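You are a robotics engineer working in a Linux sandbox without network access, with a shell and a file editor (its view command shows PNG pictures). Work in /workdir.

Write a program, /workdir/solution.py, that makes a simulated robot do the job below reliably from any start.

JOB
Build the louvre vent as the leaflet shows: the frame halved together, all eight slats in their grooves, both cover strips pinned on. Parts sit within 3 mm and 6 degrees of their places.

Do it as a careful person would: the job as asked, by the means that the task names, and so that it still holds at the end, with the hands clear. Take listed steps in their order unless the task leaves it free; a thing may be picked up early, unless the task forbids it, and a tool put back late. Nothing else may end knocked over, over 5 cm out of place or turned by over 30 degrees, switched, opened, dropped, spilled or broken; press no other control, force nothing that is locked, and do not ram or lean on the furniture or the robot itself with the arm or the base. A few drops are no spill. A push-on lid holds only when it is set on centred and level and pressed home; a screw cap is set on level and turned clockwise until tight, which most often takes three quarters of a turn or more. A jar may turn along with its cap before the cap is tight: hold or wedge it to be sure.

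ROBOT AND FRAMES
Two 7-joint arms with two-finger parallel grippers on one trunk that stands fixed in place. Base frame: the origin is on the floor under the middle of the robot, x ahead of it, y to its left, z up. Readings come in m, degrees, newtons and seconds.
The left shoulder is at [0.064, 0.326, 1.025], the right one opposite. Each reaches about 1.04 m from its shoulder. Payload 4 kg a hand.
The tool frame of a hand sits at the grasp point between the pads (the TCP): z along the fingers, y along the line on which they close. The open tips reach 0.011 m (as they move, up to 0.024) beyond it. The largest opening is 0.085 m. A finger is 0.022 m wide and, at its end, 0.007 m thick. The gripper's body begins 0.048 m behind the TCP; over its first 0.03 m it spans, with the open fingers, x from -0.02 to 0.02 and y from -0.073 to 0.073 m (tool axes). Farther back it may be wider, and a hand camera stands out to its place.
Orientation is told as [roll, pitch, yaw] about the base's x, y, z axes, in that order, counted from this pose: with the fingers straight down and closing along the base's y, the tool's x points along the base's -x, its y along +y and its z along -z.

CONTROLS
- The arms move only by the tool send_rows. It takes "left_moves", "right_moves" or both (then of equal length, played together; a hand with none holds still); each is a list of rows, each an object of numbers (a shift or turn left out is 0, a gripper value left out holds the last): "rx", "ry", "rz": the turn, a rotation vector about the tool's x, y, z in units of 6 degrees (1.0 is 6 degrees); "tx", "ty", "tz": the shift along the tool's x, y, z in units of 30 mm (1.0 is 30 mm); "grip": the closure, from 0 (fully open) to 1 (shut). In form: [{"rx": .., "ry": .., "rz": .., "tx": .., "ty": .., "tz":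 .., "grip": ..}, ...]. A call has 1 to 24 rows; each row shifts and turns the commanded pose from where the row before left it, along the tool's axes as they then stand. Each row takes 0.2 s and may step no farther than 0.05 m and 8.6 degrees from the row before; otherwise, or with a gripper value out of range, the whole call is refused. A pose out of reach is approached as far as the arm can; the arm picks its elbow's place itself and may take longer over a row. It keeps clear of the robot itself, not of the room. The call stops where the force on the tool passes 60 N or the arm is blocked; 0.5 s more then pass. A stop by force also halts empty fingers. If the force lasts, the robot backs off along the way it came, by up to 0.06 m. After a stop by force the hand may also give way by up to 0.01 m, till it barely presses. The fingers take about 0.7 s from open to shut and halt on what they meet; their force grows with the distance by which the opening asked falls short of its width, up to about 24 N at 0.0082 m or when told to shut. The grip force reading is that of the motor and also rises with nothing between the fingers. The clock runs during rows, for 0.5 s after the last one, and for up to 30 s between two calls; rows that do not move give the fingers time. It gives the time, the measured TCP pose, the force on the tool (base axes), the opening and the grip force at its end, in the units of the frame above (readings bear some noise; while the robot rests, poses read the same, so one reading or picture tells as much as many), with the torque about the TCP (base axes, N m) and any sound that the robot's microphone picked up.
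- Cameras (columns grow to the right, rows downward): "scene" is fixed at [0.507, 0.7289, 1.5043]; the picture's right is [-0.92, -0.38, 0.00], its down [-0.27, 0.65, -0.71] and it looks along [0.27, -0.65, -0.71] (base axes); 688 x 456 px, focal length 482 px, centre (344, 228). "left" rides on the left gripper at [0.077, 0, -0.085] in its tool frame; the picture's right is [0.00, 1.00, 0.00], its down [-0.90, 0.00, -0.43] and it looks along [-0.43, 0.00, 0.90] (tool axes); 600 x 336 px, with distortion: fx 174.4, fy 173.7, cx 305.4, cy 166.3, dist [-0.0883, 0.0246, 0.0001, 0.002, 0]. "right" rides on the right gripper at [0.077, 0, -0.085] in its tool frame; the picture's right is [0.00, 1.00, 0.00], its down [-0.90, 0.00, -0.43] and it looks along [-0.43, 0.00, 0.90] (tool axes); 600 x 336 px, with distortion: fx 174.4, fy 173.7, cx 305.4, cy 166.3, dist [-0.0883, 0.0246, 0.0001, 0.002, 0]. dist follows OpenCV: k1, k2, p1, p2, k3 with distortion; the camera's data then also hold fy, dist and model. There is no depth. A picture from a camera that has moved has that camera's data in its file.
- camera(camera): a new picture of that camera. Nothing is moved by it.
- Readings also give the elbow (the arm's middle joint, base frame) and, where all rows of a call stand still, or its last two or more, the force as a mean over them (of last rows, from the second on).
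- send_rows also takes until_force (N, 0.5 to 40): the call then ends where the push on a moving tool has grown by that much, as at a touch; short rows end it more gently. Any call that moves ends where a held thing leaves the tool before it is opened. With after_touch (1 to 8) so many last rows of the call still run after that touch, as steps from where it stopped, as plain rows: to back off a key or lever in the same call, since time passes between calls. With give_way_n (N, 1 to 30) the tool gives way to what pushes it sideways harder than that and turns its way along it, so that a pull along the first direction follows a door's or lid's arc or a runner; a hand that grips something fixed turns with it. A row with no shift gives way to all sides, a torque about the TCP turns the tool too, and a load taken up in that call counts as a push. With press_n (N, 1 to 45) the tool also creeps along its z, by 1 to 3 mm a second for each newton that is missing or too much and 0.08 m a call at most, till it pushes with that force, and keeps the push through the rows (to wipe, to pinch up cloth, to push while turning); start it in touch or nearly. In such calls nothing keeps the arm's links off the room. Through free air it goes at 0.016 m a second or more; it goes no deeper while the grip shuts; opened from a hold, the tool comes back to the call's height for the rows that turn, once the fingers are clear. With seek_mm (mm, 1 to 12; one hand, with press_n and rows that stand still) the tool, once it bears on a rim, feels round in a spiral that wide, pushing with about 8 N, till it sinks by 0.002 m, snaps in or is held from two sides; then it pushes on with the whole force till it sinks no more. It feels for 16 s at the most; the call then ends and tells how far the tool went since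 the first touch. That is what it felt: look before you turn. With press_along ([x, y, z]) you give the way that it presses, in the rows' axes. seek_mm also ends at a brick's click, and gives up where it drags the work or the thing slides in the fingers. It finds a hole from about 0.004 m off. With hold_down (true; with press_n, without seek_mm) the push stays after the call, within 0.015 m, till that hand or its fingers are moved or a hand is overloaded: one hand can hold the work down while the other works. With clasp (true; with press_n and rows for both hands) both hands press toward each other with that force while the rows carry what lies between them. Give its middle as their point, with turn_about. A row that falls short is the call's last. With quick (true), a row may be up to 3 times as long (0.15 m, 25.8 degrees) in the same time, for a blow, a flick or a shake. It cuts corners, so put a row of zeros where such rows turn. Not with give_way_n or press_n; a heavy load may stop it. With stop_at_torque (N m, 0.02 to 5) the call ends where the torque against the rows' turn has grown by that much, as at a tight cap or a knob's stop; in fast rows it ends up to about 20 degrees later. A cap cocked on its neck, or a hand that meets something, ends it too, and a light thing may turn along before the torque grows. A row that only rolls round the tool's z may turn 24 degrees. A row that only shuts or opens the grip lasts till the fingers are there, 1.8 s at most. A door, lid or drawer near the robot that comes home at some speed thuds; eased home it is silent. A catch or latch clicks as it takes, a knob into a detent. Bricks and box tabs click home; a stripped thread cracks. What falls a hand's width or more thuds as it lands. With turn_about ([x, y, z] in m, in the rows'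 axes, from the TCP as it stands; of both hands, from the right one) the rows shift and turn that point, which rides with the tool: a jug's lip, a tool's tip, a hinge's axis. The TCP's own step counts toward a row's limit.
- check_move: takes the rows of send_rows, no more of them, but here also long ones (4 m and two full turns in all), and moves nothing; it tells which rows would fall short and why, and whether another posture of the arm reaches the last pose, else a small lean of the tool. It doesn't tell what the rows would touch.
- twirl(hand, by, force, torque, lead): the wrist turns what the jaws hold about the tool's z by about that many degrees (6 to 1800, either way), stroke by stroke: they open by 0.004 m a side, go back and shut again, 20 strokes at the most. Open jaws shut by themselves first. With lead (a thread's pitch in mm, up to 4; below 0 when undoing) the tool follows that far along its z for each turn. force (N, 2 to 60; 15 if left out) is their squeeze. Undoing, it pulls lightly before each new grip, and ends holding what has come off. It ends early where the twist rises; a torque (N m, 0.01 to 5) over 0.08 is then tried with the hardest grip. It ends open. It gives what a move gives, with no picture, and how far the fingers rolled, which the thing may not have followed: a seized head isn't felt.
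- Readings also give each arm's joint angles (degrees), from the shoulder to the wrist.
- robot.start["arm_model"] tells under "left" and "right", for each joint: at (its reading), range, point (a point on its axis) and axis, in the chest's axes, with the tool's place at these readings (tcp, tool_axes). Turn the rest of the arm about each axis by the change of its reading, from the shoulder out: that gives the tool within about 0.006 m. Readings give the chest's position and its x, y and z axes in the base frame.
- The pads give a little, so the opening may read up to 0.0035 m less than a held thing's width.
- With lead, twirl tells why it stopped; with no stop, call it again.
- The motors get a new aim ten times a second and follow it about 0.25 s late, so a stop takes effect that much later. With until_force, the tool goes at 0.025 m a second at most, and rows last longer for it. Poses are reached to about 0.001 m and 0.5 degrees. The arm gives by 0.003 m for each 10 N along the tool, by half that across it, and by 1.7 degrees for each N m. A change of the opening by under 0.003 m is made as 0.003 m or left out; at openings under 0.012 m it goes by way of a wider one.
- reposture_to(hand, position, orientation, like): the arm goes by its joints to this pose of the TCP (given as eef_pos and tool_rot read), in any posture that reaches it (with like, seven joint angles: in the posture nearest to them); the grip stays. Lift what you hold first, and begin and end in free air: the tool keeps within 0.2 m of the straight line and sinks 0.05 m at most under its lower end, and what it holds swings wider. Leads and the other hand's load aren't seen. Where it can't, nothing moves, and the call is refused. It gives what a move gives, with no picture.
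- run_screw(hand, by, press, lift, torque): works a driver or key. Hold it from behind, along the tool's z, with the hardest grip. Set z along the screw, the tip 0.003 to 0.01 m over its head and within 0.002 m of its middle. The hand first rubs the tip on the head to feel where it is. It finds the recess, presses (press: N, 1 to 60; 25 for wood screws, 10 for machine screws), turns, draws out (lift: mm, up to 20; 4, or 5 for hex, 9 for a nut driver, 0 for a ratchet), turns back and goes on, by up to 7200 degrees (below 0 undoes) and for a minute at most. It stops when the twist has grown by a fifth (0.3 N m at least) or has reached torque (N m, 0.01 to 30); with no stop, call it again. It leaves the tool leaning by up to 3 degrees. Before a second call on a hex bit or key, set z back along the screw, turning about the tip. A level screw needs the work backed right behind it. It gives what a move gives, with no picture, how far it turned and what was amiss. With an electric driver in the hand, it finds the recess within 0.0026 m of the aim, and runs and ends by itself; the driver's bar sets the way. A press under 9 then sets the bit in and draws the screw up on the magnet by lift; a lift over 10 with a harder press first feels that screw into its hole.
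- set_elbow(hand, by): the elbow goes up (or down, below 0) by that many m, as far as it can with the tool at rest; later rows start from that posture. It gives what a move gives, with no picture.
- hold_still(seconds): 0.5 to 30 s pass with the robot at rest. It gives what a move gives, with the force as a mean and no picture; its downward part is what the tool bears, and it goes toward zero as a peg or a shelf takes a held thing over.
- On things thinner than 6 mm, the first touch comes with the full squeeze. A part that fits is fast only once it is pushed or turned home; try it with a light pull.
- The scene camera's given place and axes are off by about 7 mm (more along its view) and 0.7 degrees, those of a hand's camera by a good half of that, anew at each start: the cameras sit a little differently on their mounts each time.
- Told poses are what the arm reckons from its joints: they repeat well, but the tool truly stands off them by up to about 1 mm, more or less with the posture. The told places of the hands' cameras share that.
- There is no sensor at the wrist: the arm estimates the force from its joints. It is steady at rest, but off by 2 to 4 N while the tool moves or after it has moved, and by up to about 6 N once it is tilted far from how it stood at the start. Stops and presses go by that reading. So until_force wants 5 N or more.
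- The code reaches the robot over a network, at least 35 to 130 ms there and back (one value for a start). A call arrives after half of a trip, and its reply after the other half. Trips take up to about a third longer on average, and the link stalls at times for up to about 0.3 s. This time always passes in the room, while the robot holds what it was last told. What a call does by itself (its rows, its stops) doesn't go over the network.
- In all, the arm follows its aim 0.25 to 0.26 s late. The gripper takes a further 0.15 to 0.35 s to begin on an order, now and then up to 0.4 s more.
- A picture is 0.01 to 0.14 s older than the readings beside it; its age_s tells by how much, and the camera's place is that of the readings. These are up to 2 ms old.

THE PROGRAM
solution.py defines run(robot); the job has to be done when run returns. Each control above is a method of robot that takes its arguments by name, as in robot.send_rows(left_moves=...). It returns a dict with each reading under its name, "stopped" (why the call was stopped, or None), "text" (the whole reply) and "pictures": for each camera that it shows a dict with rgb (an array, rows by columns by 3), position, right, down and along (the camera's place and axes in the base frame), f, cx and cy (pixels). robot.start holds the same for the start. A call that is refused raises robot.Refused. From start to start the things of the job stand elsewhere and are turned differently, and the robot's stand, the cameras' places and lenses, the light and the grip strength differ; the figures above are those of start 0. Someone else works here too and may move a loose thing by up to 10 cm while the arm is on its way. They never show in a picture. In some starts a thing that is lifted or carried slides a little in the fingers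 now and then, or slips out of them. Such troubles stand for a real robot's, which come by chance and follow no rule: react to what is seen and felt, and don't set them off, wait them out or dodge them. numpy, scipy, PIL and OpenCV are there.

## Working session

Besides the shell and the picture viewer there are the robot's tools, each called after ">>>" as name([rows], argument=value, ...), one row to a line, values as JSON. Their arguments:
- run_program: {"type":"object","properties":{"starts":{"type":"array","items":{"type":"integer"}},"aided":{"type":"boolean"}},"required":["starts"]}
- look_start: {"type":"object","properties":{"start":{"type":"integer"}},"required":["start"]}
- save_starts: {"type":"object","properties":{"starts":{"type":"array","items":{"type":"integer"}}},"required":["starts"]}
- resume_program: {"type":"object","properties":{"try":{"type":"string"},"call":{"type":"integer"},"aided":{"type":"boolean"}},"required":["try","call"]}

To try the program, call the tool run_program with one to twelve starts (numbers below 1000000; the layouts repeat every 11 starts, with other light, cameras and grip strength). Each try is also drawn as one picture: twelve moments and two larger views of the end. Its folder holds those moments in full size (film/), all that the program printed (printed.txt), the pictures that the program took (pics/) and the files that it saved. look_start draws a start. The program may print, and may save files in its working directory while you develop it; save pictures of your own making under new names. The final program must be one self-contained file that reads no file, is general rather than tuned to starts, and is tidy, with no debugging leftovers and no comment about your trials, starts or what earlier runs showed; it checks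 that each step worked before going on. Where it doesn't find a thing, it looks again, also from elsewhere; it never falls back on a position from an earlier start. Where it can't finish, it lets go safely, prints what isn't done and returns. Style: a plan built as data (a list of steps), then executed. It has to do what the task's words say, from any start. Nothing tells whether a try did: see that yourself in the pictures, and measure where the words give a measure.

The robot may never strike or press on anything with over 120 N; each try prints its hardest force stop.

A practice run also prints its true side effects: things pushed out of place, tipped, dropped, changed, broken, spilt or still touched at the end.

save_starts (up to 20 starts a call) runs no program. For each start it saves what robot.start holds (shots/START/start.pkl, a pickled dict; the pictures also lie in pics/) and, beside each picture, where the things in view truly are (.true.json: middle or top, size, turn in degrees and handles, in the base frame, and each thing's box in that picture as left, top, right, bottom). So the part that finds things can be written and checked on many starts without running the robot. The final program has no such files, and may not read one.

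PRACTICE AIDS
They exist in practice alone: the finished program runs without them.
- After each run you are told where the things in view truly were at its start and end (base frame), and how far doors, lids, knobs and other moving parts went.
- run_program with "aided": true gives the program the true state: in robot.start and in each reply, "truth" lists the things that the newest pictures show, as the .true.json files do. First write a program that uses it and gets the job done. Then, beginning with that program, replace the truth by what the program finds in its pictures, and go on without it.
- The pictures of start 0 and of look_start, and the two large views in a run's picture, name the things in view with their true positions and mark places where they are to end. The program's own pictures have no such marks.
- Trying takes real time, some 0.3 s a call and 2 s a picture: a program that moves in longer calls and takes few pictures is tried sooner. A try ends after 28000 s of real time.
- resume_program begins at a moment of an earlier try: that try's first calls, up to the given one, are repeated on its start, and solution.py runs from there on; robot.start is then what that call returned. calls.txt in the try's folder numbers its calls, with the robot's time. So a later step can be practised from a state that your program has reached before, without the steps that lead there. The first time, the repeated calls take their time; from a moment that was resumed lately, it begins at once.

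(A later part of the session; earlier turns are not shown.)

```bash
cd /workdir && cat src/h_job.py
```

```text
# ---------------------------------------------------------------- the steps of the leaflet

SLID = 2.5  # mm that a part may slide in the fingers before it is taken anew
SLAT_HOPS = (-0.4, -1.0, 0.4, -2.0, 1.4)  # offsets along its length at which a slat tries its grooves in turn
# Offsets at which a pin tries the strip's hole and the end's. Its camera tells the tip's place worst along X.
STRIP_HOPS = sorted(itertools.product((0, 2.2, -2.2, 4.4, -4.4, 6.6, -6.6), (0, 2, -2)),
                    key=lambda hop: np.hypot(hop[0] / 2, hop[1]))
END_HOPS = [(0, 0), *(1.7 * compass(6)[:, :2]), *(3 * compass(8)[:, :2]), (0, 0)]


class Job(Handling):
    def measure_frame(self, loose=(), needed=()):
        """Looks at all that has been built from above."""
        stations = [self.span(y) @ shift(z=130) @ stance(-90, -20) for y in (-150, 0)]
        bars = self.frame_freedom(loosely=True)
        shown = [part for part in bars if part is not self.frame and not self.covered(part)]
        tally = self.look(self.right, {**bars, **dict(loose)}, [*shown, *needed], stations)
        self.frame.pose = self.span(0)
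        return tally

    def covered(self, bar):
        """Whether a slat or a strip lies along the top of a bar."""
        middles = carry(inv(bar.pose), [part.pose[:3, 3] for part in self.known(bar)])
        return (abs(middles - (0, 0, HEIGHT)) < (15, 15, 3)).all(1).any()

    def look_at_frame(self, hand, loose=(), needed=()):
        """Looks from where the hand is, which shows the frame's place but not how it is racked."""
        bars = {part: STILL if part.shape in (FAR_SIDE, NEAR_SIDE, END) else free
                for part, free in self.frame_freedom().items()}
        return self.look(hand, {**bars, **dict(loose)}, [self.frame, *needed])

    def press(self, hand, spot, above, force, yaw=0):
        """Presses with the shut fingers along the spot's Z. Returns how far over the spot they are stopped."""
        tool = lambda z: fingertip(spot @ shift(z=z), yaw, 28)
        hand.move(tool(above + 8), opening=0)
        hand.fingers(0)
        hand.move(tool(-3), pace=4, until_force=force, contact=True)
        height = hand.short_of(tool(0), -spot[:3, 2])
        hand.move(tool(above + 8))
        return height

    # ------------------------------------------------------------ the sides

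    def move_side(self, side, goal, *beside):
        """Takes a side to the pose that goal() gives: sliding it if that is close, else just clear of the table."""
        hand = self.right
        self.make_ready(side)
        for y, angle in [(-20, 0), (-50, 0)] + [(-60, angle) for angle in range(4, 29, 2)]:
            hold = grasp(side.shape, 0, y, 24 - angle / 4, -90, -24)
            roll = shift(-10) @ turn('y', -angle) @ shift(10)
            if hand.stretch(side.pose @ roll @ shift(z=55) @ hold) < REACH - 5:
                break
        start, base = side.pose, side.base
        self.pick(hand, side, hold, 40 + angle, roll)
        lift = 0 if norm((goal() - start)[:3, 3]) < 12 and not angle else 6
        things = [part for part in self.known() if not (base and part.base is base)]
        if any(clearance(side.shape, blend(start, goal(), share), thing) < 5
               for share in np.linspace(0.1, 1, 7) for thing in things):
            self.travel(hand, shift(z=6) @ goal() @ inv(hand.grip))
        else:
            hand.bring(shift(z=lift) @ hand.load_at, pace=10, contact=not lift)
            hand.bring(shift(z=lift) @ goal(), pace=20, contact=not lift)
        self.note_grip(hand, self.look(hand, dict.fromkeys(beside, STANDING), beside))
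        hand.bring(shift(z=lift / 2) @ goal(), pace=10, contact=not lift)
        hand.bring(shift(z=-0.7) @ goal(), pace=3, contact=True)
        hand.release(20)
        side.pose, side.base = self.level(side.pose), base
        hand.move(shift(z=50) @ hand.at)
        self.look(hand, dict.fromkeys([side, *beside], STANDING), [side, *beside])

    def lay_far_side(self):
        goal = self.site @ shift(JOINT_X)
        if min(clearance(FAR_SIDE, blend(self.far.pose, goal, share), self.near) for share in (0, 0.5, 1)) < 45:
            self.move_side(self.near, lambda: self.site @ shift(-JOINT_X))
        self.move_side(self.far, lambda: goal)
        self.done.discard(self.near.name)
        if norm((self.far.pose - goal)[:3, 3]) > 6:
            raise Trouble('the far side does not stand at the site')

    def lay_near_side(self):
        self.move_side(self.near, lambda: self.far.pose @ shift(-2 * JOINT_X), self.far)
        self.frame.pose = self.span(0)
        self.near.base = self.far.base = self.frame

    def side_errors(self, y):
        """By how much the far side stands too far off at a joint, and too far to the left."""
        middle = blend(self.near.pose, self.far.pose, 0.5)
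        gap = carry(self.far.pose, (0, y, 0)) - carry(self.near.pose, (0, y, 0))
        return gap @ middle[:3, :2] - (2 * JOINT_X, 0)

    def align_sides(self, y):
        """Shifts the near side until the notches at a joint are an end's span apart."""
        for _ in range(3):
            self.measure_frame()
            if (abs(self.side_errors(y)) < (1.3, 2.5)).all():
                return
            self.lay_near_side()
            self.done.add(self.near.name)
        raise Trouble('the sides do not stand square to each other')

    # ------------------------------------------------------------ the ends

    def fit_end(self, index):
        """The joints have no lead-in, so the end is tilted into the sides' notches and then slid until it drops."""
        hand, end, y = self.right, self.ends[index], (JOINT_Y, -JOINT_Y)[index]
        self.make_ready(end)
        self.align_sides(y)
        self.pick(hand, end)
        joint = lambda: shift(*self.span(y)[:3, 3]) @ turn('z', heading(blend(self.near.pose, self.far.pose, 0.5)))
        tilted = lambda angle, across, z: joint() @ shift(-3, across - 10, z) @ turn('x', angle) @ shift(y=10)
        self.travel(hand, joint() @ shift(z=52) @ inv(hand.grip))
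        if self.note_grip(hand, self.look_at_frame(hand)) > SLID:
            raise Trouble(f'the {end.name} has slid in the fingers')
        hand.bring(tilted(15, 3, 48), pace=10)
        hand.bring(tilted(15, 3, 41.4), pace=3)
        entered = hand.ease(tilted(15, -1, 41.4), tilted(10, -2, 41.4), tilted(5, -3, 41.4), tilted(0, -4, 41),
                            tilted(0, -4, 36), tilted(0, 0.3, 30), tilted(0, 0, 25))
        if not entered or self.note_grip(hand, self.look(hand, {}, [])) > 2 * SLID:
            hand.move(shift(z=40) @ hand.at, pace=8)
            raise Trouble(f'the {end.name} does not go into its notches')
        hand.release(10)
        end.pose = tilted(0, 0, HEIGHT / 2)
        hand.move(shift(z=30) @ hand.at)
        tip = lambda x, z: fingertip(joint() @ shift(x - 104, 0, z), 0, 28, lowest=False)
        hand.move(tip(-8, 90), opening=0)
        hand.move(tip(-8, 57))
        hand.move(tip(2, 41), pace=1, until_force=10, contact=True)
        hand.move(tip(-8, 45), tip(-8, 90))
        if abs(self.press(hand, joint() @ shift(-10, 0, HEIGHT), 23, 12)) > 2:
            self.mislay(end)
            raise Trouble(f'the {end.name} has not dropped home')
        end.pose, end.base = joint(), self.frame

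    def square_frame(self):
        """The joints' play lets the frame rack, so the side that lags is pushed up by its butt."""
        hand = self.right
        for _ in range(4):
            self.measure_frame()
            skew = self.side_errors(0)[1]
            if abs(skew) < 1.4:
                return
            side = self.near if skew > 0 else self.far
            tip = lambda y: fingertip(side.pose @ shift(0, y - 164, 32), -90, -24, lowest=False)
            self.travel(hand, tip(-7), 0)
            hand.move(tip(abs(skew) + 1), pace=1, until_force=10, contact=True)
            hand.move(tip(-7))
            side.pose = side.pose @ shift(y=abs(skew))
        raise Trouble('the frame does not come square')

    # ------------------------------------------------------------ the slats

    def seat(self, slat):
        return self.span(SLAT_ROW[-1 - self.slats.index(slat)], 7) @ SEAT

    def seated(self, slat, tally):
        """After a look: whether the slat was seen, and standing proud at neither end."""
        proud = carry(inv(self.seat(slat)) @ slat.pose, [(-70, 0, 42), (70, 0, 42)])[:, 2] - 42
        slat.pose = self.seat(slat)
        return confirmed(tally[slat]) and -5 < proud.min() and proud.max() < 2.2

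    def in_grooves(self, slat):
        """Whether a slat was found in its own grooves."""
        middle = carry(inv(self.seat(slat)) @ slat.pose, (0, 0, 21))
        normal = self.seat(slat)[:3, 1] @ slat.pose[:3, 1]
        return abs(normal) > 0.97 and (abs(middle - (0, 0, 24)) < (4, 3, 6)).all()

    def slide_in(self, hand, slat):
        """Lays the held slat against the lower lips of its grooves and slides it down them.

        The last slat is let go early, as the end beside it leaves the fingers no room.
        """
        seat = lambda across, short: self.seat(slat) @ shift(SLAT_HOPS[slat.misses % len(SLAT_HOPS)], across, short)
        self.travel(hand, seat(2, 56) @ inv(hand.grip))
        if self.note_grip(hand, self.look_at_frame(hand)) > SLID:
            raise Trouble(f'the {slat.name} has slid in the fingers')
        hand.bring(seat(2, 51), pace=10)
        strokes = [seat(2, 45), seat(-1.8, 45), seat(-1.5, 38)], [seat(-0.6, 29 if slat is self.slats[-1] else 12)]
        if not all(hand.ease(*stroke, lag=1.3) for stroke in strokes):
            hand.bring(seat(0, 56), pace=6)
            slat.misses += 1
            raise Trouble(f'the {slat.name} does not go into its grooves')
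        hand.release(5)
        hand.move(seat(0, 45) @ inv(hand.grip), pace=15)

    def fit_slat(self, index):
        """Fits a slat unless it is in its grooves. If it doesn't clearly show to be home, it is pressed and felt."""
        hand, slat = self.left, self.slats[index]
        if not self.in_grooves(slat):
            if slat.base is not self.rack:  # a mishap with it may have racked the frame
                self.make_ready(slat)
                self.square_frame()
            self.pick(hand, slat)
            self.slide_in(hand, slat)
            self.done.discard('checking the slats')
        slat.pose, slat.base, slat.upset = self.seat(slat), self.frame, False
        station = self.level(slat.pose, 115) @ shift(y=55) @ stance(90, -20)
        look = lambda: self.look(hand, {**self.frame_freedom(), slat: GROOVED}, [self.frame], [station])
        if self.seated(slat, look()):
            return
        self.travel(hand, fingertip(self.seat(slat) @ shift(z=78), 0, 28))
        felt_home = abs(self.press(hand, self.seat(slat) @ shift(z=42), 26, 10)) < 2
        if not (self.seated(slat, look()) or felt_home):
            self.mislay(slat)
            slat.misses += 1
            raise Trouble(f'the {slat.name} does not lie home in its grooves')

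    def check_slats(self):
        """Has the step of each slat that doesn't clearly lie home come again."""
        tally = self.measure_frame(dict.fromkeys(self.slats, GROOVED))
        self.done -= {slat.name for slat in self.slats if not self.seated(slat, tally)}

    # ------------------------------------------------------------ the cover strips and their pins

    def fit_strip(self, index):
        """Lays a cover strip on its side with its holes over those of the ends."""
        hand, strip = self.right, self.strips[index]
        place = lambda z: self.strip_side(strip).pose @ shift(z=HEIGHT + z)
        self.make_ready(strip)
        self.pick(hand, strip)
        self.travel(hand, place(12) @ inv(hand.grip))
        if self.note_grip(hand, self.look_at_frame(hand)) == np.inf:
            raise Trouble(f'the {strip.name} has slid in the fingers')
        hand.bring(place(3), pace=10)
        hand.bring(place(-0.7), pace=3, contact=True)
        hand.release(14)
        strip.pose, strip.base = self.level(strip.pose, HEIGHT), self.frame
        hand.move(shift(z=50) @ hand.at)
        self.look_at_frame(hand, {strip: STANDING}, [strip])
        holes = [(0, -JOINT_Y, 0), (0, JOINT_Y, 0)]
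        off = abs(carry(inv(place(0)) @ strip.pose, holes) - holes).max()
        if off > 5:  # it may be much farther off, with an end's hole showing in place of its own
            self.mislay(strip)
        if off > 1.6:
            raise Trouble(f'the holes of the {strip.name} are not over those of the frame')

    def sink(self, hand, mouth, hops, above, depth):
        """Lowers the held pin into a hole, trying beside wherever it bears. Returns the offset that did, or None."""
        for hop in hops:
            tool = lambda z: mouth @ shift(*hop, z) @ inv(hand.grip)
            hand.move(tool(above), pace=10, contact=True)
            if hand.feel(tool(-depth)) < 2.2:
                return shift(*hop)
            hand.move(tool(above), contact=True)
        return None

    def fit_pin(self, index):
        """Feels a pin through the strip into the end, lets it drop and presses it home."""
        pin = self.pins[index]
        strip, end, y = self.pin_joint(pin)
        if pin.upset and not self.holder(pin):  # a mishap with it may have shifted the frame
            self.measure_frame()
            self.take_anyhow(pin)
        elif not self.holder(pin):
            self.pick(self.left, pin)
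        hand = self.holder(pin)
        by_head = abs(hand.width - HEAD) < 4
        route = by_head and self.choose_route(hand, pin, inv(hand.grip), hand.width, self.pin_holes(pin))
        if not route:
            self.put_aside(hand)
            raise Trouble(f'the {pin.name} has to be taken another way')
        over = lambda point: shift(*point) @ turn('z', heading(route[0].pose))
        self.travel(hand, over(carry(strip.pose, (0, y, 34))) @ inv(hand.grip))
        self.look_at_frame(hand, {self.frame: RESTING}, [strip])
        mouth = lambda z: over(carry(strip.pose, (0, y, 12 + z)))
        hand.bring(mouth(6), pace=10)
        short, hop = hand.feel(mouth(-8) @ inv(hand.grip)), np.eye(4)
        if short > 2.2:
            hand.grip = hand.grip @ shift(z=8 - short)
            hand.bring(mouth(9), pace=10)
            self.note_grip(hand, self.look_at_frame(hand, {self.frame: RESTING}))
            hop = self.sink(hand, mouth(0), STRIP_HOPS, 3, 6)
        if hop is None:
            hand.move(shift(z=25) @ hand.at, pace=10)
            pin.misses += 1
            if pin.upset or pin.misses > 1:
                self.put_aside(hand)
            raise Trouble(f'the {pin.name} does not find its hole')
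        joint = carry(end.pose, (np.copysign(JOINT_X, 0.5 - self.strips.index(strip)), 0, HEIGHT))
        self.sink(hand, over(joint) @ hop, END_HOPS, 3, HEIGHT - PIN_LET_GO)
        hand.release(10)
        pin.pose, pin.base, pin.upset = shift(*joint - 14 * UP), self.frame, False
        hand.move(shift(z=30) @ hand.at, pace=15)
        head, yaw = pin.pose @ shift(z=38), heading(self.pin_holes(pin)[0])
        self.travel(self.left, fingertip(head @ shift(z=24), yaw, 28), 0)
        if not any(abs(self.press(self.left, head, 16, force, yaw)) < 1.7 for force in (10, 25)):
            self.mislay(pin)
            raise Trouble(f'the {pin.name} is not home')

    def withdraw(self):
        for hand in self.hands:
            self.park(hand)

    def let_go(self):
        """Puts down whatever is held and takes the hands away."""
        for hand in self.hands:
            for action in (self.put_aside, self.set_down, self.park):
                if hand.load or action == self.park:
                    try:
                        action(hand)
                    except (Trouble, hand.robot.Refused) as trouble:
                        print(f'While letting go: {trouble}')


# ---------------------------------------------------------------- the plan

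TRIES = 12
PLAN = [('survey', Job.survey),
        ('far side', Job.lay_far_side),
        ('near side', Job.lay_near_side),
        *[(f'end {i + 1}', Job.fit_end, i) for i in range(2)],
        ('squaring the frame', Job.square_frame),
        *[(f'slat {i + 1}', Job.fit_slat, i) for i in range(8)],
        ('checking the slats', Job.check_slats),
        ('squaring the louvre', Job.square_frame),
        *[(f'cover strip {i + 1}', Job.fit_strip, i) for i in range(2)],
        *[(f'pin {i + 1}', Job.fit_pin, i) for i in range(4)],
        ('last check', Job.square_frame),
        ('withdrawing', Job.withdraw)]


def execute(job, plan, mishaps):
    """Always runs the first step that is not done; a step that fails, or is undone by a later one, comes again."""
    failures = dict.fromkeys((name for name, *_ in plan), 0)
    while pending := [step for step in plan if step[0] not in job.done]:
        name, action, *arguments = pending[0]
        if failures[name] == TRIES:
            job.let_go()
            print('Not done:', ', '.join(name for name, *_ in pending))
            return
        try:
            job.tidy_up(name)
            action(job, *arguments)
            job.done.add(name)
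        except mishaps as trouble:
            failures[name] += 1
            print(f'{name}: {trouble}')
    print('The louvre vent is built.')


def run(robot):
    execute(Job(robot), PLAN, (Trouble, robot.Refused, ValueError))
```

```bash
cd /workdir && cat src/f_bench.py
```

```text
# ---------------------------------------------------------------- the bench: where things are, and the way between them

HOME = {'left': (shift(480, 360, 1020) @ stance(20), (-27, 26, -60, 79, 22, 88, 135)),
        'right': (shift(480, -400, 1020) @ stance(-60), (-15, 18, -25, 90, 8, 75, 115))}
# Where the hands look over the table from: x, y, height, yaw, lean, roll.
TOUR = {'right': [(660, -130, 210, 0, 12, 0), (700, -250, 140, -20, 30, 15), (690, -380, 200, -90, 0, 12),
                  (720, -260, 130, -170, -25, 0), (690, -70, 160, -90, -20, 15)],
        'left': [(660, 290, 210, 0, 12, 0), (680, 390, 190, 90, 0, -12), (720, 330, 120, 10, 28, -15),
                 (660, 60, 130, -10, 25, 35)]}
# How the left hand looks at one spot from all round: yaw, lean, roll. The right hand mirrors it.
ROUND = [(0, 30, 0), (0, 10, 38), (0, 10, -38), (90, 25, -10), (90, -30, -10)]
# A look is fitted closely first and, failing that, widely: pixels searched in each round, and the least freedom.
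FITS = [((6, 4, 2.5, 2), 0), ((14, 10, 6, 4, 2.5, 2), (10, 10, 0, 0, 0, 4))]
FOUND = 0.2  # the share of clues at which a search has found its part


class Bench:
    def __init__(self, robot):
        self.left, self.right = self.hands = Hand(robot, 'left'), Hand(robot, 'right')
        self.rng = np.random.default_rng(1)
        self.table = 740.0  # a first guess; the survey measures it
        self.far, self.near = Part('far side', FAR_SIDE), Part('near side', NEAR_SIDE)
        self.ends = [Part(f'end {i + 1}', END) for i in range(2)]
        self.slats = [Part(f'slat {i + 1}', SLAT) for i in range(8)]
        self.strips = [Part(f'cover strip {i + 1}', STRIP) for i in range(2)]
        self.pins = [Part(f'pin {i + 1}', PIN) for i in range(4)]
        self.rack, self.block = Part('slat rack', RACK), Part('pin block', BLOCK)
        self.leaflet = Part('leaflet', LEAFLET)
        self.parts = [self.far, self.near, *self.ends, *self.slats, *self.strips, *self.pins,
                      self.rack, self.block, self.leaflet]
        self.frame = Part('frame', FRAME)  # what has been built rides on it
        self.done = set()                  # names of steps; a step that fits a part has that part's name

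    def other(self, hand):
        return self.right if hand is self.left else self.left

    def holder(self, part):
        return next((hand for hand in self.hands if hand.load is part), None)

    def known(self, *but):
        """The parts that lie at known places."""
        return [part for part in self.parts
                if part.pose is not None and not part.astray and not self.holder(part) and part not in but]

    def level(self, pose, z=0.0):
        """The pose set upright at a height over the table."""
        return shift(*pose[:2, 3], self.table + z) @ turn('z', heading(pose))

    def span(self, y, inset=0.0):
        """The pose of a bar from the near side to the far side at their own Y."""
        far, near = carry(self.far.pose, (-inset, y, 0)), carry(self.near.pose, (inset, y, 0))
        return shift(*(far + near) / 2) @ turn('z', np.degrees(np.arctan2(*(far - near)[1::-1])))

    # ------------------------------------------------------------ getting about

    def room(self, tool, opening, parts):
        """The least gap between the gripper at a pose and the table or the parts."""
        return gaps(carry(tool, gripper_points(round(opening))), parts, self.table).min()

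    def ceiling(self):
        """The height at which things are carried."""
        tops = [carry(part.pose, part.shape.corners)[:, 2].max() for part in self.known(self.leaflet)]
        return max([self.table + (90 if any(part.astray for part in self.parts) else 50), *tops]) + 12

    def rise(self, tool, load):
        """How far the tool has to be raised to clear everything on the table; load holds points that it carries."""
        lowest = carry(tool, [*gripper_points(40), *load])[:, 2].min()
        return max(0, self.ceiling() + (0 if len(load) else 15) - lowest)

    def excess(self, hand, tool, load):
        """By how many mm the tool is too far out for the arm, and too near the leaflet."""
        leaflet = [self.leaflet] * (self.leaflet.pose is not None)
        gap = gaps(carry(tool, np.vstack([gripper_points(40), *load])), leaflet, 0).min()
        return np.maximum([hand.stretch(tool) - REACH, 10 - gap], 0)

    def way(self, hand, start, goal, load=()):
        """Tool poses that lead to the goal over everything on the table, and round the front of the leaflet."""
        raised = lambda pose: shift(z=self.rise(pose, load)) @ pose
        first, last, yaws = raised(start), raised(goal), (hand.yaw(start), hand.yaw(goal))
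        middle = blend(first, last, 0.5)
        if abs(yaws[1] - yaws[0]) > 120:
            middle = shift(620, hand.side * max(0, hand.side * middle[1, 3]), self.table + 130) @ stance(np.mean(yaws))
        allowed = np.maximum(self.excess(hand, first, load), self.excess(hand, last, load)) + 1
        for back in range(0, 161, 20):
            over = first, raised(shift(-back) @ middle), last
            between = [blend(a, b, share) for a, b in zip(over, over[1:]) for share in np.linspace(0, 1, 9)]
            if all((self.excess(hand, pose, load) < allowed).all() for pose in between):
                break
        sag = max(self.rise(pose, load) for pose in between)
        return [shift(z=sag) @ pose for pose in over] + [goal]

    def travel(self, hand, goal, opening=None):
        """Takes the tool to the goal; the other hand gets out of the way first unless it holds something."""
        other = self.other(hand)
        if not other.load and norm((other.at - HOME[other.name][0])[:3, 3]) > 20 and goal is not HOME[hand.name][0]:
            self.park(other)
        if hand.move(*self.way(hand, hand.at, goal, hand.load_points), opening=opening, pace=30 if hand.load else 45):
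            raise Trouble(f'the {hand.name} arm was stopped on its way')

    def park(self, hand):
        self.travel(hand, HOME[hand.name][0])

    def view_from(self, hand, tool):
        """A picture from the pose, or from as near it as the hand can safely go."""
        tool = shift(z=self.rise(tool, hand.load_points)) @ tool
        while self.excess(hand, tool, hand.load_points).any() and tool[0, 3] > 500:
            tool = shift(-10, np.clip(330 * hand.side - tool[1, 3], -4, 4)) @ tool
        self.travel(hand, tool, opening=None if hand.load else 0)
        return hand.view()

    # ------------------------------------------------------------ checking on things

    def look(self, hand, loose, needed, stations=()):
        """Measures the loose parts and the hand's load, from where the hand is or from the stations.

        Needed parts that aren't there are marked as astray. Returns the tally of each part's edges.
        """
        views, loose = [self.view_from(hand, tool) for tool in stations] or [hand.view()], dict(loose)
        if hand.load:
            loose[hand.load] = IN_HAND.get(hand.load.shape, np.where(slack(hand.grip), 4, 0.4))
        tally, missed = self.measure(views, loose, needed, hand.load)
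        for part in missed:
            self.mislay(part)
        if missed:
            raise Trouble(f'the {missed[0].name} is not where it was')
        hand.warp = views[-1].warp
        return tally

    def measure(self, views, loose, needed, load=None):
        """Fits the loose parts to the views. Returns the tally and the needed parts that were missed.

        After a miss all poses are as before. It is no miss if the load hides too much of a part to tell.
        A side is not fitted widely, since its grooves repeat and it could settle a groove off.
        """
        before = {part: part.pose for part in [*self.parts, self.frame]}
        for reaches, least in FITS[:1] if self.far in needed or self.near in needed else FITS:
            eased = {part: free if part.base in loose or part is load else np.maximum(free, least)
                     for part, free in loose.items()}
            tally = fit(views, eased, self.known() + [load] * bool(load), reaches)
            tally[self.frame] = sum((tally[part] for part in loose if part.base is self.frame), np.zeros((2, 2)))
            missed = [part for part in needed if not confirmed(tally[part]) and (tally[part][0, 1] > 11 or not load)]
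            if not missed:
                break
            for part, pose in before.items():
                part.pose = pose
            for view in views:
                view.warp = np.eye(4)
        return tally, missed

    def mislay(self, part):
        """Marks a part to be searched for. Once the frame has a joint, its bars go astray only with it."""
        if part.base is self.frame and part.shape.colour is RED:
            part = self.frame
        if part is self.frame and not any(end.base is part for end in self.ends):
            self.near.base = self.far.base = None
            self.mislay(self.near)
            part = self.far
        part.astray = True
        self.done.discard('squaring the frame' if part is self.frame else part.name)

    def frame_freedom(self, loosely=False):
        """How freely the frame and the bars on it may move in a look."""
        jointed = all(end.base is self.frame for end in self.ends) and not loosely
        freedoms = {NEAR_SIDE: STILL, FAR_SIDE: RACKING, END: JOINTED, STRIP: LAID} if jointed else {}
        return {self.frame: STANDING, **{part: freedoms.get(part.shape, LAID) for part in self.known()
                                         if part.base is self.frame and part.shape not in (SLAT, PIN)}}

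    # ------------------------------------------------------------ the first look at everything

    def tour(self, wander=0.0):
        aside = lambda: shift(*self.rng.uniform(-wander, wander, 2))
        return [self.view_from(hand, aside() @ shift(x, y, self.table + z) @ stance(*angles))
                for hand in (self.right, self.left) for x, y, z, *angles in TOUR[hand.name]]

    def survey(self):
        """Finds all parts, the table's height, the true places of the hands' cameras and a site for the vent."""
        again = self.far.pose is not None
        for hand in (self.right, self.left):
            if again:
                self.park(hand)
            hand.reposture(*HOME[hand.name])
        views = self.tour(20 * again)
        boards = [part for part in self.parts if len(part.shape.edges)]
        self.identify(views)
        fit(views, dict.fromkeys(boards, (30, 30, 10, 0.01, 0.01, 10)), boards, (12, 9, 6, 4, 2.5, 2), calibrate=True)
        self.table = np.mean([part.pose[2, 3] for part in [self.far, self.near, *self.ends, *self.strips]])
        self.leaflet.pose = find_leaflet(views, self.table)
        self.touch_table()
        for view in views:
            view.warp = np.eye(4)
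        self.identify(views)
        tally = fit(views, dict.fromkeys(boards, UNKNOWN), boards, (5, 3, 2, 2), calibrate=True)
        for part in boards:
            if not confirmed(tally[part]):
                raise Trouble(f'the {part.name} was not found')
        self.rack.pose = self.level(blend(self.slats[0].pose, self.slats[-1].pose, 0.5))
        for slat in self.slats:
            slat.base = self.rack
        for pin, y in zip(self.pins, PIN_ROW):
            pin.pose, pin.base = self.block.pose @ shift(0, y, BLOCK_FLOOR), self.block
        self.homes = {part: part.pose for part in self.parts}
        self.edge = table_edge(views, self.table)
        self.frame.pose = self.site = self.choose_site()
        self.left.margin = self.right.margin = 4

    def identify(self, views):
        found = []

        def take(shape, top, count, order, **options):
            poses = []
            for pose in find_bars(views, shape, self.table + top, **options):
                if len(poses) < count and all(clearance(shape, pose, other) > -4 for other in found):
                    poses.append(pose)
                    found.append(Part('', shape, pose))
            if len(poses) < count:
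                raise Trouble('not all parts were found')
            return sorted(poses, key=lambda pose: -pose[order, 3])

        self.far.pose, self.near.pose = take(FAR_SIDE, HEIGHT, 2, 0)
        self.ends[0].pose, self.ends[1].pose = take(END, HEIGHT, 2, 1)
        self.strips[0].pose, self.strips[1].pose = take(STRIP, 12, 2, 1, headings=range(-135, -44, 3))
        row, = take(SLAT, RACK_FLOOR + 42, 1, 1, row=SLAT_ROW)
        self.block.pose, = take(BLOCK, 20, 1, 1)
        for slat, y in zip(self.slats, SLAT_ROW):
            slat.pose = row @ shift(y=y)

    def touch_table(self):
        """Pictures give heights only roughly, so the near side's top is touched."""
        hand = self.right
        tool = lambda z: fingertip(self.level(self.near.pose, HEIGHT + z) @ shift(-2, -40), -90, -15)
        self.travel(hand, tool(6))
        short = hand.feel(tool(-8), 1.5)
        hand.move(tool(30))
        if not 2 < short < 13:
            raise Trouble('the near side was not felt where it was seen')
        self.table += short - 8

    def choose_site(self):
        """A free place for the vent at which both arms reach all that they have to."""
        things = [*self.ends, *self.strips, self.slats[0], self.block]

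        def cost(site):
            room = min(clearance(FRAME, site, thing) for thing in things)
            front = carry(site, [(-104, -164, 0), (-104, 164, 0)])[:, 0].min() - self.edge
            reach = max(self.left.stretch(site @ shift(y=SLAT_ROW[0]) @ SEAT @ shift(z=55) @ USUAL[SLAT][0]),
                        self.right.stretch(site @ shift(0, JOINT_Y, 55) @ USUAL[END][0]))
            return reach + 5 * max(0, 25 - room) + 5 * max(0, 10 - front) + 0.5 * abs(heading(site))

        return min((shift(x, y, self.table) @ turn('z', angle) for x in range(620, 711, 10)
                    for y in range(-40, 51, 10) for angle in range(-21, 4, 3)), key=cost)

    # ------------------------------------------------------------ searching for what fell or was moved

    def look_round(self, spot):
        """Views of a spot from several sides, fitted to the parts that are known."""
        spot = shift(*spot[:2], self.table + 20)
        hand = min(self.hands, key=lambda hand: (not hand.load, hand.stretch(spot @ DOWN)))
        views = [self.view_from(hand, spot @ stance(*angles * (hand.side, 1, hand.side)) @ shift(-48, 0, -125))
                 for angles in ROUND + self.rng.uniform(-5, 5, (len(ROUND), 3))]
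        loose = {part: LAID for part in self.known(self.leaflet) if not part.upset and part.base is not self.frame}
        if not self.frame.astray:
            loose.update(self.frame_freedom())
        unsure = [PIN]
        if any(strip.astray for strip in self.strips):  # lying on a side, it would be taken for that side
            unsure += [FAR_SIDE, NEAR_SIDE]
        fit(views, {part: free for part, free in loose.items() if part.shape not in unsure}, self.known())
        return views

    def find(self, part, views):
        """Moves a part, and those that ride on it, to where it is now: near its last place, or else anywhere."""
        riders = [other for other in self.parts if other.base is part]
        shape, known = laden_shape(part, riders) if riders else part.shape, self.known(part, *riders)
        middle = lambda pose: (pose @ shape.axes)[:2, 3]
        seek = lambda views, spots: search(views, shape, known, self.table, spots, self.rng, bool(riders))
        pose, share = seek(views, self.rng.normal(middle(part.pose), 60, (80000, 2)))
        if share < FOUND:
            pose, share = seek(views + self.tour(20), self.rng.uniform((510, -560), (900, 560), (250000, 2)))
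        if share < 1.5 * FOUND or norm(middle(pose) - middle(part.pose)) > 45:
            views = self.look_round(middle(pose))
            pose, share = seek(views, self.rng.normal(middle(pose), 15, (30000, 2)))
        if share < FOUND:
            raise Trouble(f'the {part.name} was not found')

        def likeness(pose):
            """The search can't tell half turns apart. A standing side's grooves can; else the least change is taken."""
            if shape in (FAR_SIDE, NEAR_SIDE) and tilt(pose) < 10:
                stand_in = Part('', shape, self.level(pose))
                return fit(views, {stand_in: STANDING}, known + [stand_in])[stand_in][1, 0]
            return 3 * pose[2, 2] + np.trace(pose[:3, :3].T @ part.pose[:3, :3])

        move_with_riders(part, max((pose @ flip for flip in shape.flips + [turn('z', 180)]), key=likeness), self.parts)

    def locate(self, part):
        """Finds a part that is astray. If it stood in the rack or the block, that may be what has moved."""
        views, base = self.look_round((part.pose @ part.shape.axes)[:3, 3]), part.base
        if base in (self.rack, self.block):
            before = part.pose
            self.find(base, views)
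            if norm((part.pose - before)[:3, 3]) > 4:
                part.astray = False
                return
        part.base = None
        if part is not self.frame or self.measure(views, self.frame_freedom(), [part])[1]:
            self.find(part, views)
        part.astray = False
        if part is not self.frame:
            part.upset = not self.stands_ready(part)

    def stands_ready(self, part):
        """Whether a part that was found stands upright on something, within reach of its usual grasp."""
        floor = min((0, RACK_FLOOR, HEIGHT / 2, HEIGHT), key=lambda z: abs(self.table + z - part.pose[2, 3]))
        pose = self.level(part.pose, floor)
        if part.shape is PIN or abs(carry(pose, part.shape.corners) - carry(part.pose, part.shape.corners)).max() > 4.5:
            return False
        for flipped in (pose, pose @ turn('z', 180))[:len(part.shape.flips)]:
            if self.handy(part, flipped):
                part.pose = flipped
                return True
        return False

    def handy(self, part, pose):
        """Whether the usual grasp of a part at a pose is within reach and has room."""
        hand = self.left if part.shape is SLAT else self.right
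        hold, opening = USUAL.get(part.shape, (SIDE_GRASP, 40))
        return hand.reaches(pose @ hold) and self.room(pose @ hold, opening, self.known(part)) > 1
```

```bash
cd /workdir && cat src/g_handling.py
```

```text
# ---------------------------------------------------------------- taking parts and putting them down

Leg = namedtuple('Leg', 'pose hold rest')  # a held part goes to pose, to be taken over at hold or to rest there
PIN_LET_GO = HEIGHT - 6.5                  # the height of a pin's tip when the fingers let it drop home
BLURRED = {SLAT: np.inf, STRIP: 5.0}       # up to this slide, the grasp tells a held part's place better than a look
PLAIN = {STRIP: 0.65}                      # more of these edges have to show, as they look alike all along


class Handling(Bench):
    def pick(self, hand, part, hold=None, opening=None, roll=np.eye(4)):
        """Takes a part that stands upright, by its usual grasp unless another is given."""
        if hold is None:
            hold, opening = USUAL[part.shape]
        tool = lambda rise: part.pose @ roll @ shift(z=rise) @ hold
        sighted = part.base if part.shape is PIN else part
        self.travel(hand, tool(55), opening)
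        self.look(hand, {sighted: STANDING}, [sighted])
        self.done.discard(part.name)
        hand.move(tool(30))
        stopped = hand.move(tool(0), until_force=10, contact=True) or hand.short_of(tool(0), -UP) > 2.5
        off = untwist(hold @ inv(hand.pose) @ hand.warp @ part.pose @ roll)
        if not stopped:
            hand.fingers(0)
        if stopped or abs(hand.width - part.shape.size[:2].min() + 1) > 3:
            self.back_out(hand, opening, tool(55), part)
        hand.take(part, inv(hold) @ twist(off * slack(inv(hold))))

    def back_out(self, hand, opening, goal, part):
        hand.fingers(opening)
        hand.move(goal, pace=15)
        part.fumbles += 1
        self.mislay(part)
        raise Trouble(f'the {part.name} was not caught')

    def note_grip(self, hand, tally):
        """After a look: takes on where the load was seen. Returns how far its nearer corners have slid."""
        corners = carry(hand.grip, hand.load.shape.corners)
        nearer = np.argsort(norm(corners - (77, 0, -85), axis=1))[:4]
        grip = inv(hand.pose) @ hand.load.pose
        slid = norm(carry(grip, hand.load.shape.corners) - corners, axis=1)[nearer].max()
        found, shown = tally[hand.load].sum(0)
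        seen = found > PLAIN.get(hand.load.shape, 0.4) * shown
        if seen and slid > BLURRED.get(hand.load.shape, 0):
            hand.grip = grip
        hand.load.pose = hand.pose @ hand.grip
        return slid if seen else np.inf

    # ------------------------------------------------------------ parts that lie anyhow

    def rests(self, part):
        """Places where a held part can be stood up to be taken anew. A pin is laid on the open table on either side."""
        if part.shape is PIN:
            spots = [[shift(660, side * y, self.table) for y in range(260, 481, 20)] for side in (-1, 1)]
            freest = [max(row, key=lambda spot: min(90, *(clearance(PIN, spot, other) for other in self.known(part))))
                      for row in spots]
            return [spot @ shift(z=z) @ turn('z', yaw) @ turn('y', way * angle) @ shift(z=-31)
                    for angle, z in ((90, 12), (120, 14), (60, 22), (140, 16), (30, 32))
                    for way in (1, -1) for spot in freest for yaw in range(0, 360, 45)]
        if part.shape is SLAT:
            places = [end.pose @ shift(z=HEIGHT) for end in self.ends]
        elif part.shape is END:
            places = [self.homes[part], *(self.site @ shift(y=y) for y in range(-200, -301, -25))]
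            places = [place for place in places if self.handy(part, place)]
        elif part.shape is STRIP:
            places = [self.homes[part], self.strip_side(part).pose @ shift(z=HEIGHT)]
        else:
            places = [self.site @ shift(JOINT_X if part is self.far else -JOINT_X), self.homes[part]]
        return [place for place in places
                if gaps(carry(shift(z=5) @ place, part.shape.skin[:, :3]), self.known(part), self.table).min() > 4]

    def pin_holes(self, pin):
        """The pin in its hole at every heading, the handiest first."""
        strip, _, y = self.pin_joint(pin)
        outward = heading(self.near.pose) / 2 + np.copysign(20, y)
        return [shift(*carry(strip.pose, (0, y, PIN_LET_GO - HEIGHT))) @ turn('z', max(outward, -24) + yaw)
                for yaw in sorted(range(-180, 180, 15), key=abs)]

    def pin_joint(self, pin):
        """The strip and the end that a pin goes through, and the Y of that joint."""
        row, column = divmod(self.pins.index(pin), 2)
        return self.strips[row], self.ends[1 - column], JOINT_Y * (2 * column - 1)

    def strip_side(self, strip):
        return (self.far, self.near)[self.strips.index(strip)]

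    def routes(self, hand, part, hold, width, rests, swaps):
        """Ways to take a part that is held so to a rest, passing it from hand to hand that often."""
        if not swaps:
            for rest, flip in itertools.product(rests, part.shape.flips):
                tool = rest @ flip @ hold
                if (tilt(tool) > 80 and hand.reaches(tool)
                        and self.room(shift(z=2) @ tool, width + 10, self.known(part)) > 1.5):
                    yield [Leg(rest @ flip, None, rest)]
            return
        taker, middle = self.other(hand), shift(*self.site[:2, 3], self.ceiling() + 45)
        facing = middle @ turn('x', 45 * hand.side)
        for roll, yaw in itertools.product(range(45, 360, 90), (0, 180)):
            pose = middle @ turn('x', roll) @ turn('z', yaw) @ inv(part.shape.axes)
            giving, (length, across, deep) = pose @ hold, 2 * carry(inv(facing) @ pose, part.shape.corners).max(0)
            if not hand.reaches(giving) or max(giving[2, 2], hand.side * giving[1, 2]) > -0.2:
                continue
            held_at = carry(inv(middle) @ giving, 24 * UP)[0]
            giver = KDTree(carry(giving, gripper_points(round(width) + 20)))
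            beside = sorted(held_at + [-48, 48], key=abs)
            for posture, x in itertools.product((stance(0, 22), stance(180, -22)), beside):
                taking = facing @ shift(x, 0, deep / 2 - min(14, 0.45 * deep)) @ posture @ shift(z=-24)
                if (abs(x) < length / 2 - 14 and taker.reaches(taking)
                        and giver.query(carry(taking, gripper_points(50)))[0].min() > 8):
                    for onward in self.routes(taker, part, inv(pose) @ taking, across, rests, swaps - 1):
                        yield [Leg(pose, inv(pose) @ taking, None)] + onward

    def all_routes(self, hand, part, hold, width, rests):
        """The routes with the fewest passes first."""
        return itertools.chain.from_iterable(self.routes(hand, part, hold, width, rests, swaps)
                                             for swaps in range(1 if part.shape is PIN else 3))

    def choose_route(self, hand, part, hold, width, rests, first=()):
        """The first route that the arm can follow after going through the poses in first."""
        for route in itertools.islice(self.all_routes(hand, part, hold, width, rests), 4):
            load = carry(inv(hold), part.shape.hull)
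            if hand.can_follow([*first, *self.way(hand, [hand.at, *first][-1], route[0].pose @ hold, load)]):
                return route
        return None

    def choose_pinch(self, part):
        """The hand and the pinch that take the part most surely as it lies; a pin by its head if that leads home."""
        pinches = list(pin_pinches(part.pose) if part.shape is PIN else bar_pinches(part.shape, part.pose))
        by_head = [pinch for pinch in pinches if part.shape is PIN and pinch.width == HEAD]
        choice = by_head and self.best_pinch(part, by_head, self.pin_holes(part), 0.5)
        choice = choice or self.best_pinch(part, pinches, self.rests(part), 0.5)
        if (not choice or part.fumbles % 3 == 2) and self.drag(part, pinches):
            self.mislay(part)
            raise Trouble(f'the {part.name} had to be drawn into the open')
        choice = choice or self.best_pinch(part, pinches, self.rests(part), -1.5)
        if not choice:
            self.mislay(part)
            raise Trouble(f'the {part.name} lies where the fingers cannot take it')
        return choice

    def best_pinch(self, part, pinches, rests, least):
        """The hand and the best of the pinches that have the least room asked for, and a route to one of the rests."""
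        options = [(pinch.merit - 3 * (part.pose @ pinch.approach)[2, 2] + self.rng.normal(0, 0.15), hand, pinch)
                   for pinch in pinches for hand in self.hands if hand.reaches(part.pose @ pinch.approach)]
        known, plenty = self.known(), 4.0
        ranked, best, unroutable = [], -np.inf, 0
        for merit, hand, pinch in sorted(options, key=lambda option: -option[0]):
            if merit + plenty < best - 1 or len(ranked) > 60 or unroutable > 400:
                break
            tool = part.pose @ pinch.approach
            deepest = tool @ shift(z=finger_reach(pinch.width) - finger_reach(pinch.opening))
            if self.room(deepest, pinch.opening, known) < least:
                continue
            room = min(plenty, *(self.room(deepest @ shift(z=-back), pinch.opening, known) for back in (2, 20)))
            if room > least and merit + room > best - 1:
                route = next(self.all_routes(hand, part, pinch.hold, pinch.width, rests), None)
                unroutable += not route
                if route:
                    ranked.append((merit + room - 1.5 * (len(route) - 1), hand, pinch))
                    best = max(best, ranked[-1][0])
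        for _, hand, pinch in sorted(ranked, key=lambda option: -option[0])[:12]:
            tool = part.pose @ pinch.approach
            if self.choose_route(hand, part, pinch.hold, pinch.width, rests, self.way(hand, hand.at, tool)):
                return hand, pinch
        return None

    def drag(self, part, pinches):
        """Draws a part under the shut finger tips to where it can be pinched. Returns whether there was a way to."""
        start, middle, known = part.pose, part.pose @ part.shape.axes, self.known(part)
        skin = carry(start, part.shape.skin[:, :3])
        if part.shape is PIN and skin[:, 2].min() > self.table + 5:  # it could be pushed through the louvre
            return False
        paths = [[shift(*share * distance * way) for share in np.linspace(0, 1, 8)] for distance in (25, 50, 80, 110)
                 for way in carry(turn('z', heading(middle)), compass(12))
                 if middle[0, 3] + distance * way[0] > self.edge + 40]
        overlap = lambda step: np.maximum(-1.5 - gaps(carry(step, skin), known, self.table), 0).sum()
        for path in sorted(paths, key=lambda path: sum(map(overlap, path)) + 0.2 * norm(path[-1][:3, 3]))[:16]:
            part.pose = path[-1] @ start
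            freed = self.best_pinch(part, pinches[self.rng.integers(7)::7], self.rests(part), 3)
            part.pose = start
            spots = sorted(skin, key=lambda spot: 0.3 * norm((spot - (path[1] @ middle)[:3, 3])[:2]) - spot[2])
            for hand, tool in self.touches(part, spots[:30], path) if freed else ():
                hand.warp = np.eye(4)
                self.travel(hand, shift(z=30) @ tool, 0)
                hand.move(shift(z=2) @ tool, pace=10, contact=True)
                hand.rub(path[-1] @ hand.at, 8)
                hand.move(shift(z=40) @ hand.at, pace=15)
                part.pose, part.fumbles = path[-1] @ start, 0
                return True
        return False

    def touches(self, part, spots, path):
        """The hands and tool poses that can press on a part at one of the spots and follow it along the path."""
        known = self.known(part)
        for spot, lean, yaw, hand in itertools.product(spots, (0, 20, -20, 40), range(-30, 240, 30), self.hands):
            tool = fingertip(shift(*spot), hand.side * yaw, lean)
            above = shift(z=30) @ tool
            if (all(map(hand.reaches, (above, tool, path[-1] @ above))) and self.room(shift(z=2) @ tool, 0, [part]) > 0
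                    and all(self.room(step @ tool, 0, known) > 2.5 for step in path)
                    and hand.can_follow([*self.way(hand, hand.at, tool), path[-1] @ tool])):
                yield hand, tool

    def take_anyhow(self, part):
        """Takes and lifts a part however it lies. Returns the hand that holds it."""
        hand, pinch = self.choose_pinch(part)
        tool, hand.warp = part.pose @ pinch.approach, np.eye(4)
        self.travel(hand, tool @ shift(z=-45), pinch.opening)
        hand.move(tool @ shift(z=-16), pace=15)
        short = hand.feel(tool)
        if short:
            hand.move(tool @ shift(z=-short - 0.7), contact=True)
        if short < 2.5:
            hand.fingers(0)
        if short >= 2.5 or not 0.65 * pinch.width < hand.width < pinch.width + 5:
            self.back_out(hand, pinch.opening, tool @ shift(z=-45), part)
        hand.take(part, inv(pinch.hold))
        length = (part.pose @ part.shape.axes)[:3, 0]
        out = UP if part.shape is PIN else np.cross(length, np.cross(length, tool[:3, 2]))
        if hand.move(shift(*30 * out / norm(out)) @ hand.at, pace=6, until_force=15):
            hand.release(10)
            self.back_out(hand, pinch.opening, tool @ shift(z=-45), part)
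        return hand

    def put_aside(self, hand):
        """Stands the hand's load on a rest, from where it can be taken the usual way."""
        part = hand.load
        route = self.choose_route(hand, part, inv(hand.grip), hand.width, self.rests(part))
        for leg in route or ():
            if leg.hold is not None:
                hand = self.pass_over(hand, leg)
        if route:
            self.travel(hand, shift(z=9) @ leg.pose @ inv(hand.grip))
        self.set_down(hand)
        if route and part.shape is not PIN:
            part.pose, part.upset = leg.rest, False
        else:
            self.mislay(part)

    def set_down(self, hand):
        """Lowers the load until it bears on something, lets go and draws back."""
        goal = shift(z=self.table - 6 - carry(hand.load_at, hand.load.shape.corners)[:, 2].min()) @ hand.at
        hand.move(shift(z=hand.feel(goal) - 0.5) @ goal, contact=True)
        hand.release(12)
        hand.move(hand.at @ shift(z=-45), pace=15)

    def pass_over(self, giver, leg):
        taker, part, tool = self.other(giver), giver.load, leg.pose @ leg.hold
        across = np.ptp(carry(inv(leg.hold), part.shape.corners)[:, 1])
        self.travel(giver, leg.pose @ inv(giver.grip))
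        self.travel(taker, tool @ shift(z=-80), across + 28)
        if not taker.move(tool, pace=15, until_force=10):
            taker.fingers(0)
        caught = across - 4 < taker.width < across + 12
        if caught:
            giver.release(20)
            taker.take(part, inv(leg.hold))
        else:
            taker.fingers(across + 28)
        leaver = giver if caught else taker
        leaver.move(leaver.at @ shift(z=-80), pace=20)
        self.park(leaver)
        if not caught:
            raise Trouble(f'the {part.name} could not be passed to the other hand')
        return taker

    def make_ready(self, part):
        if part.upset:
            self.put_aside(self.take_anyhow(part))
            if part.astray:
                raise Trouble(f'the {part.name} could not be stood up')

    def tidy_up(self, coming=None):
        """Deals with what a mishap left behind. Only a pin stays in the hand, if its own step is coming."""
        while True:
            stray = next((part for part in [self.frame, *self.parts] if part.astray), None)
            laden = [hand for hand in self.hands
                     if hand.load and not (hand.load.shape is PIN and hand.load.name == coming)]
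            if stray:
                self.locate(stray)
            elif laden:
                self.put_aside(laden[0])
            else:
                return
```

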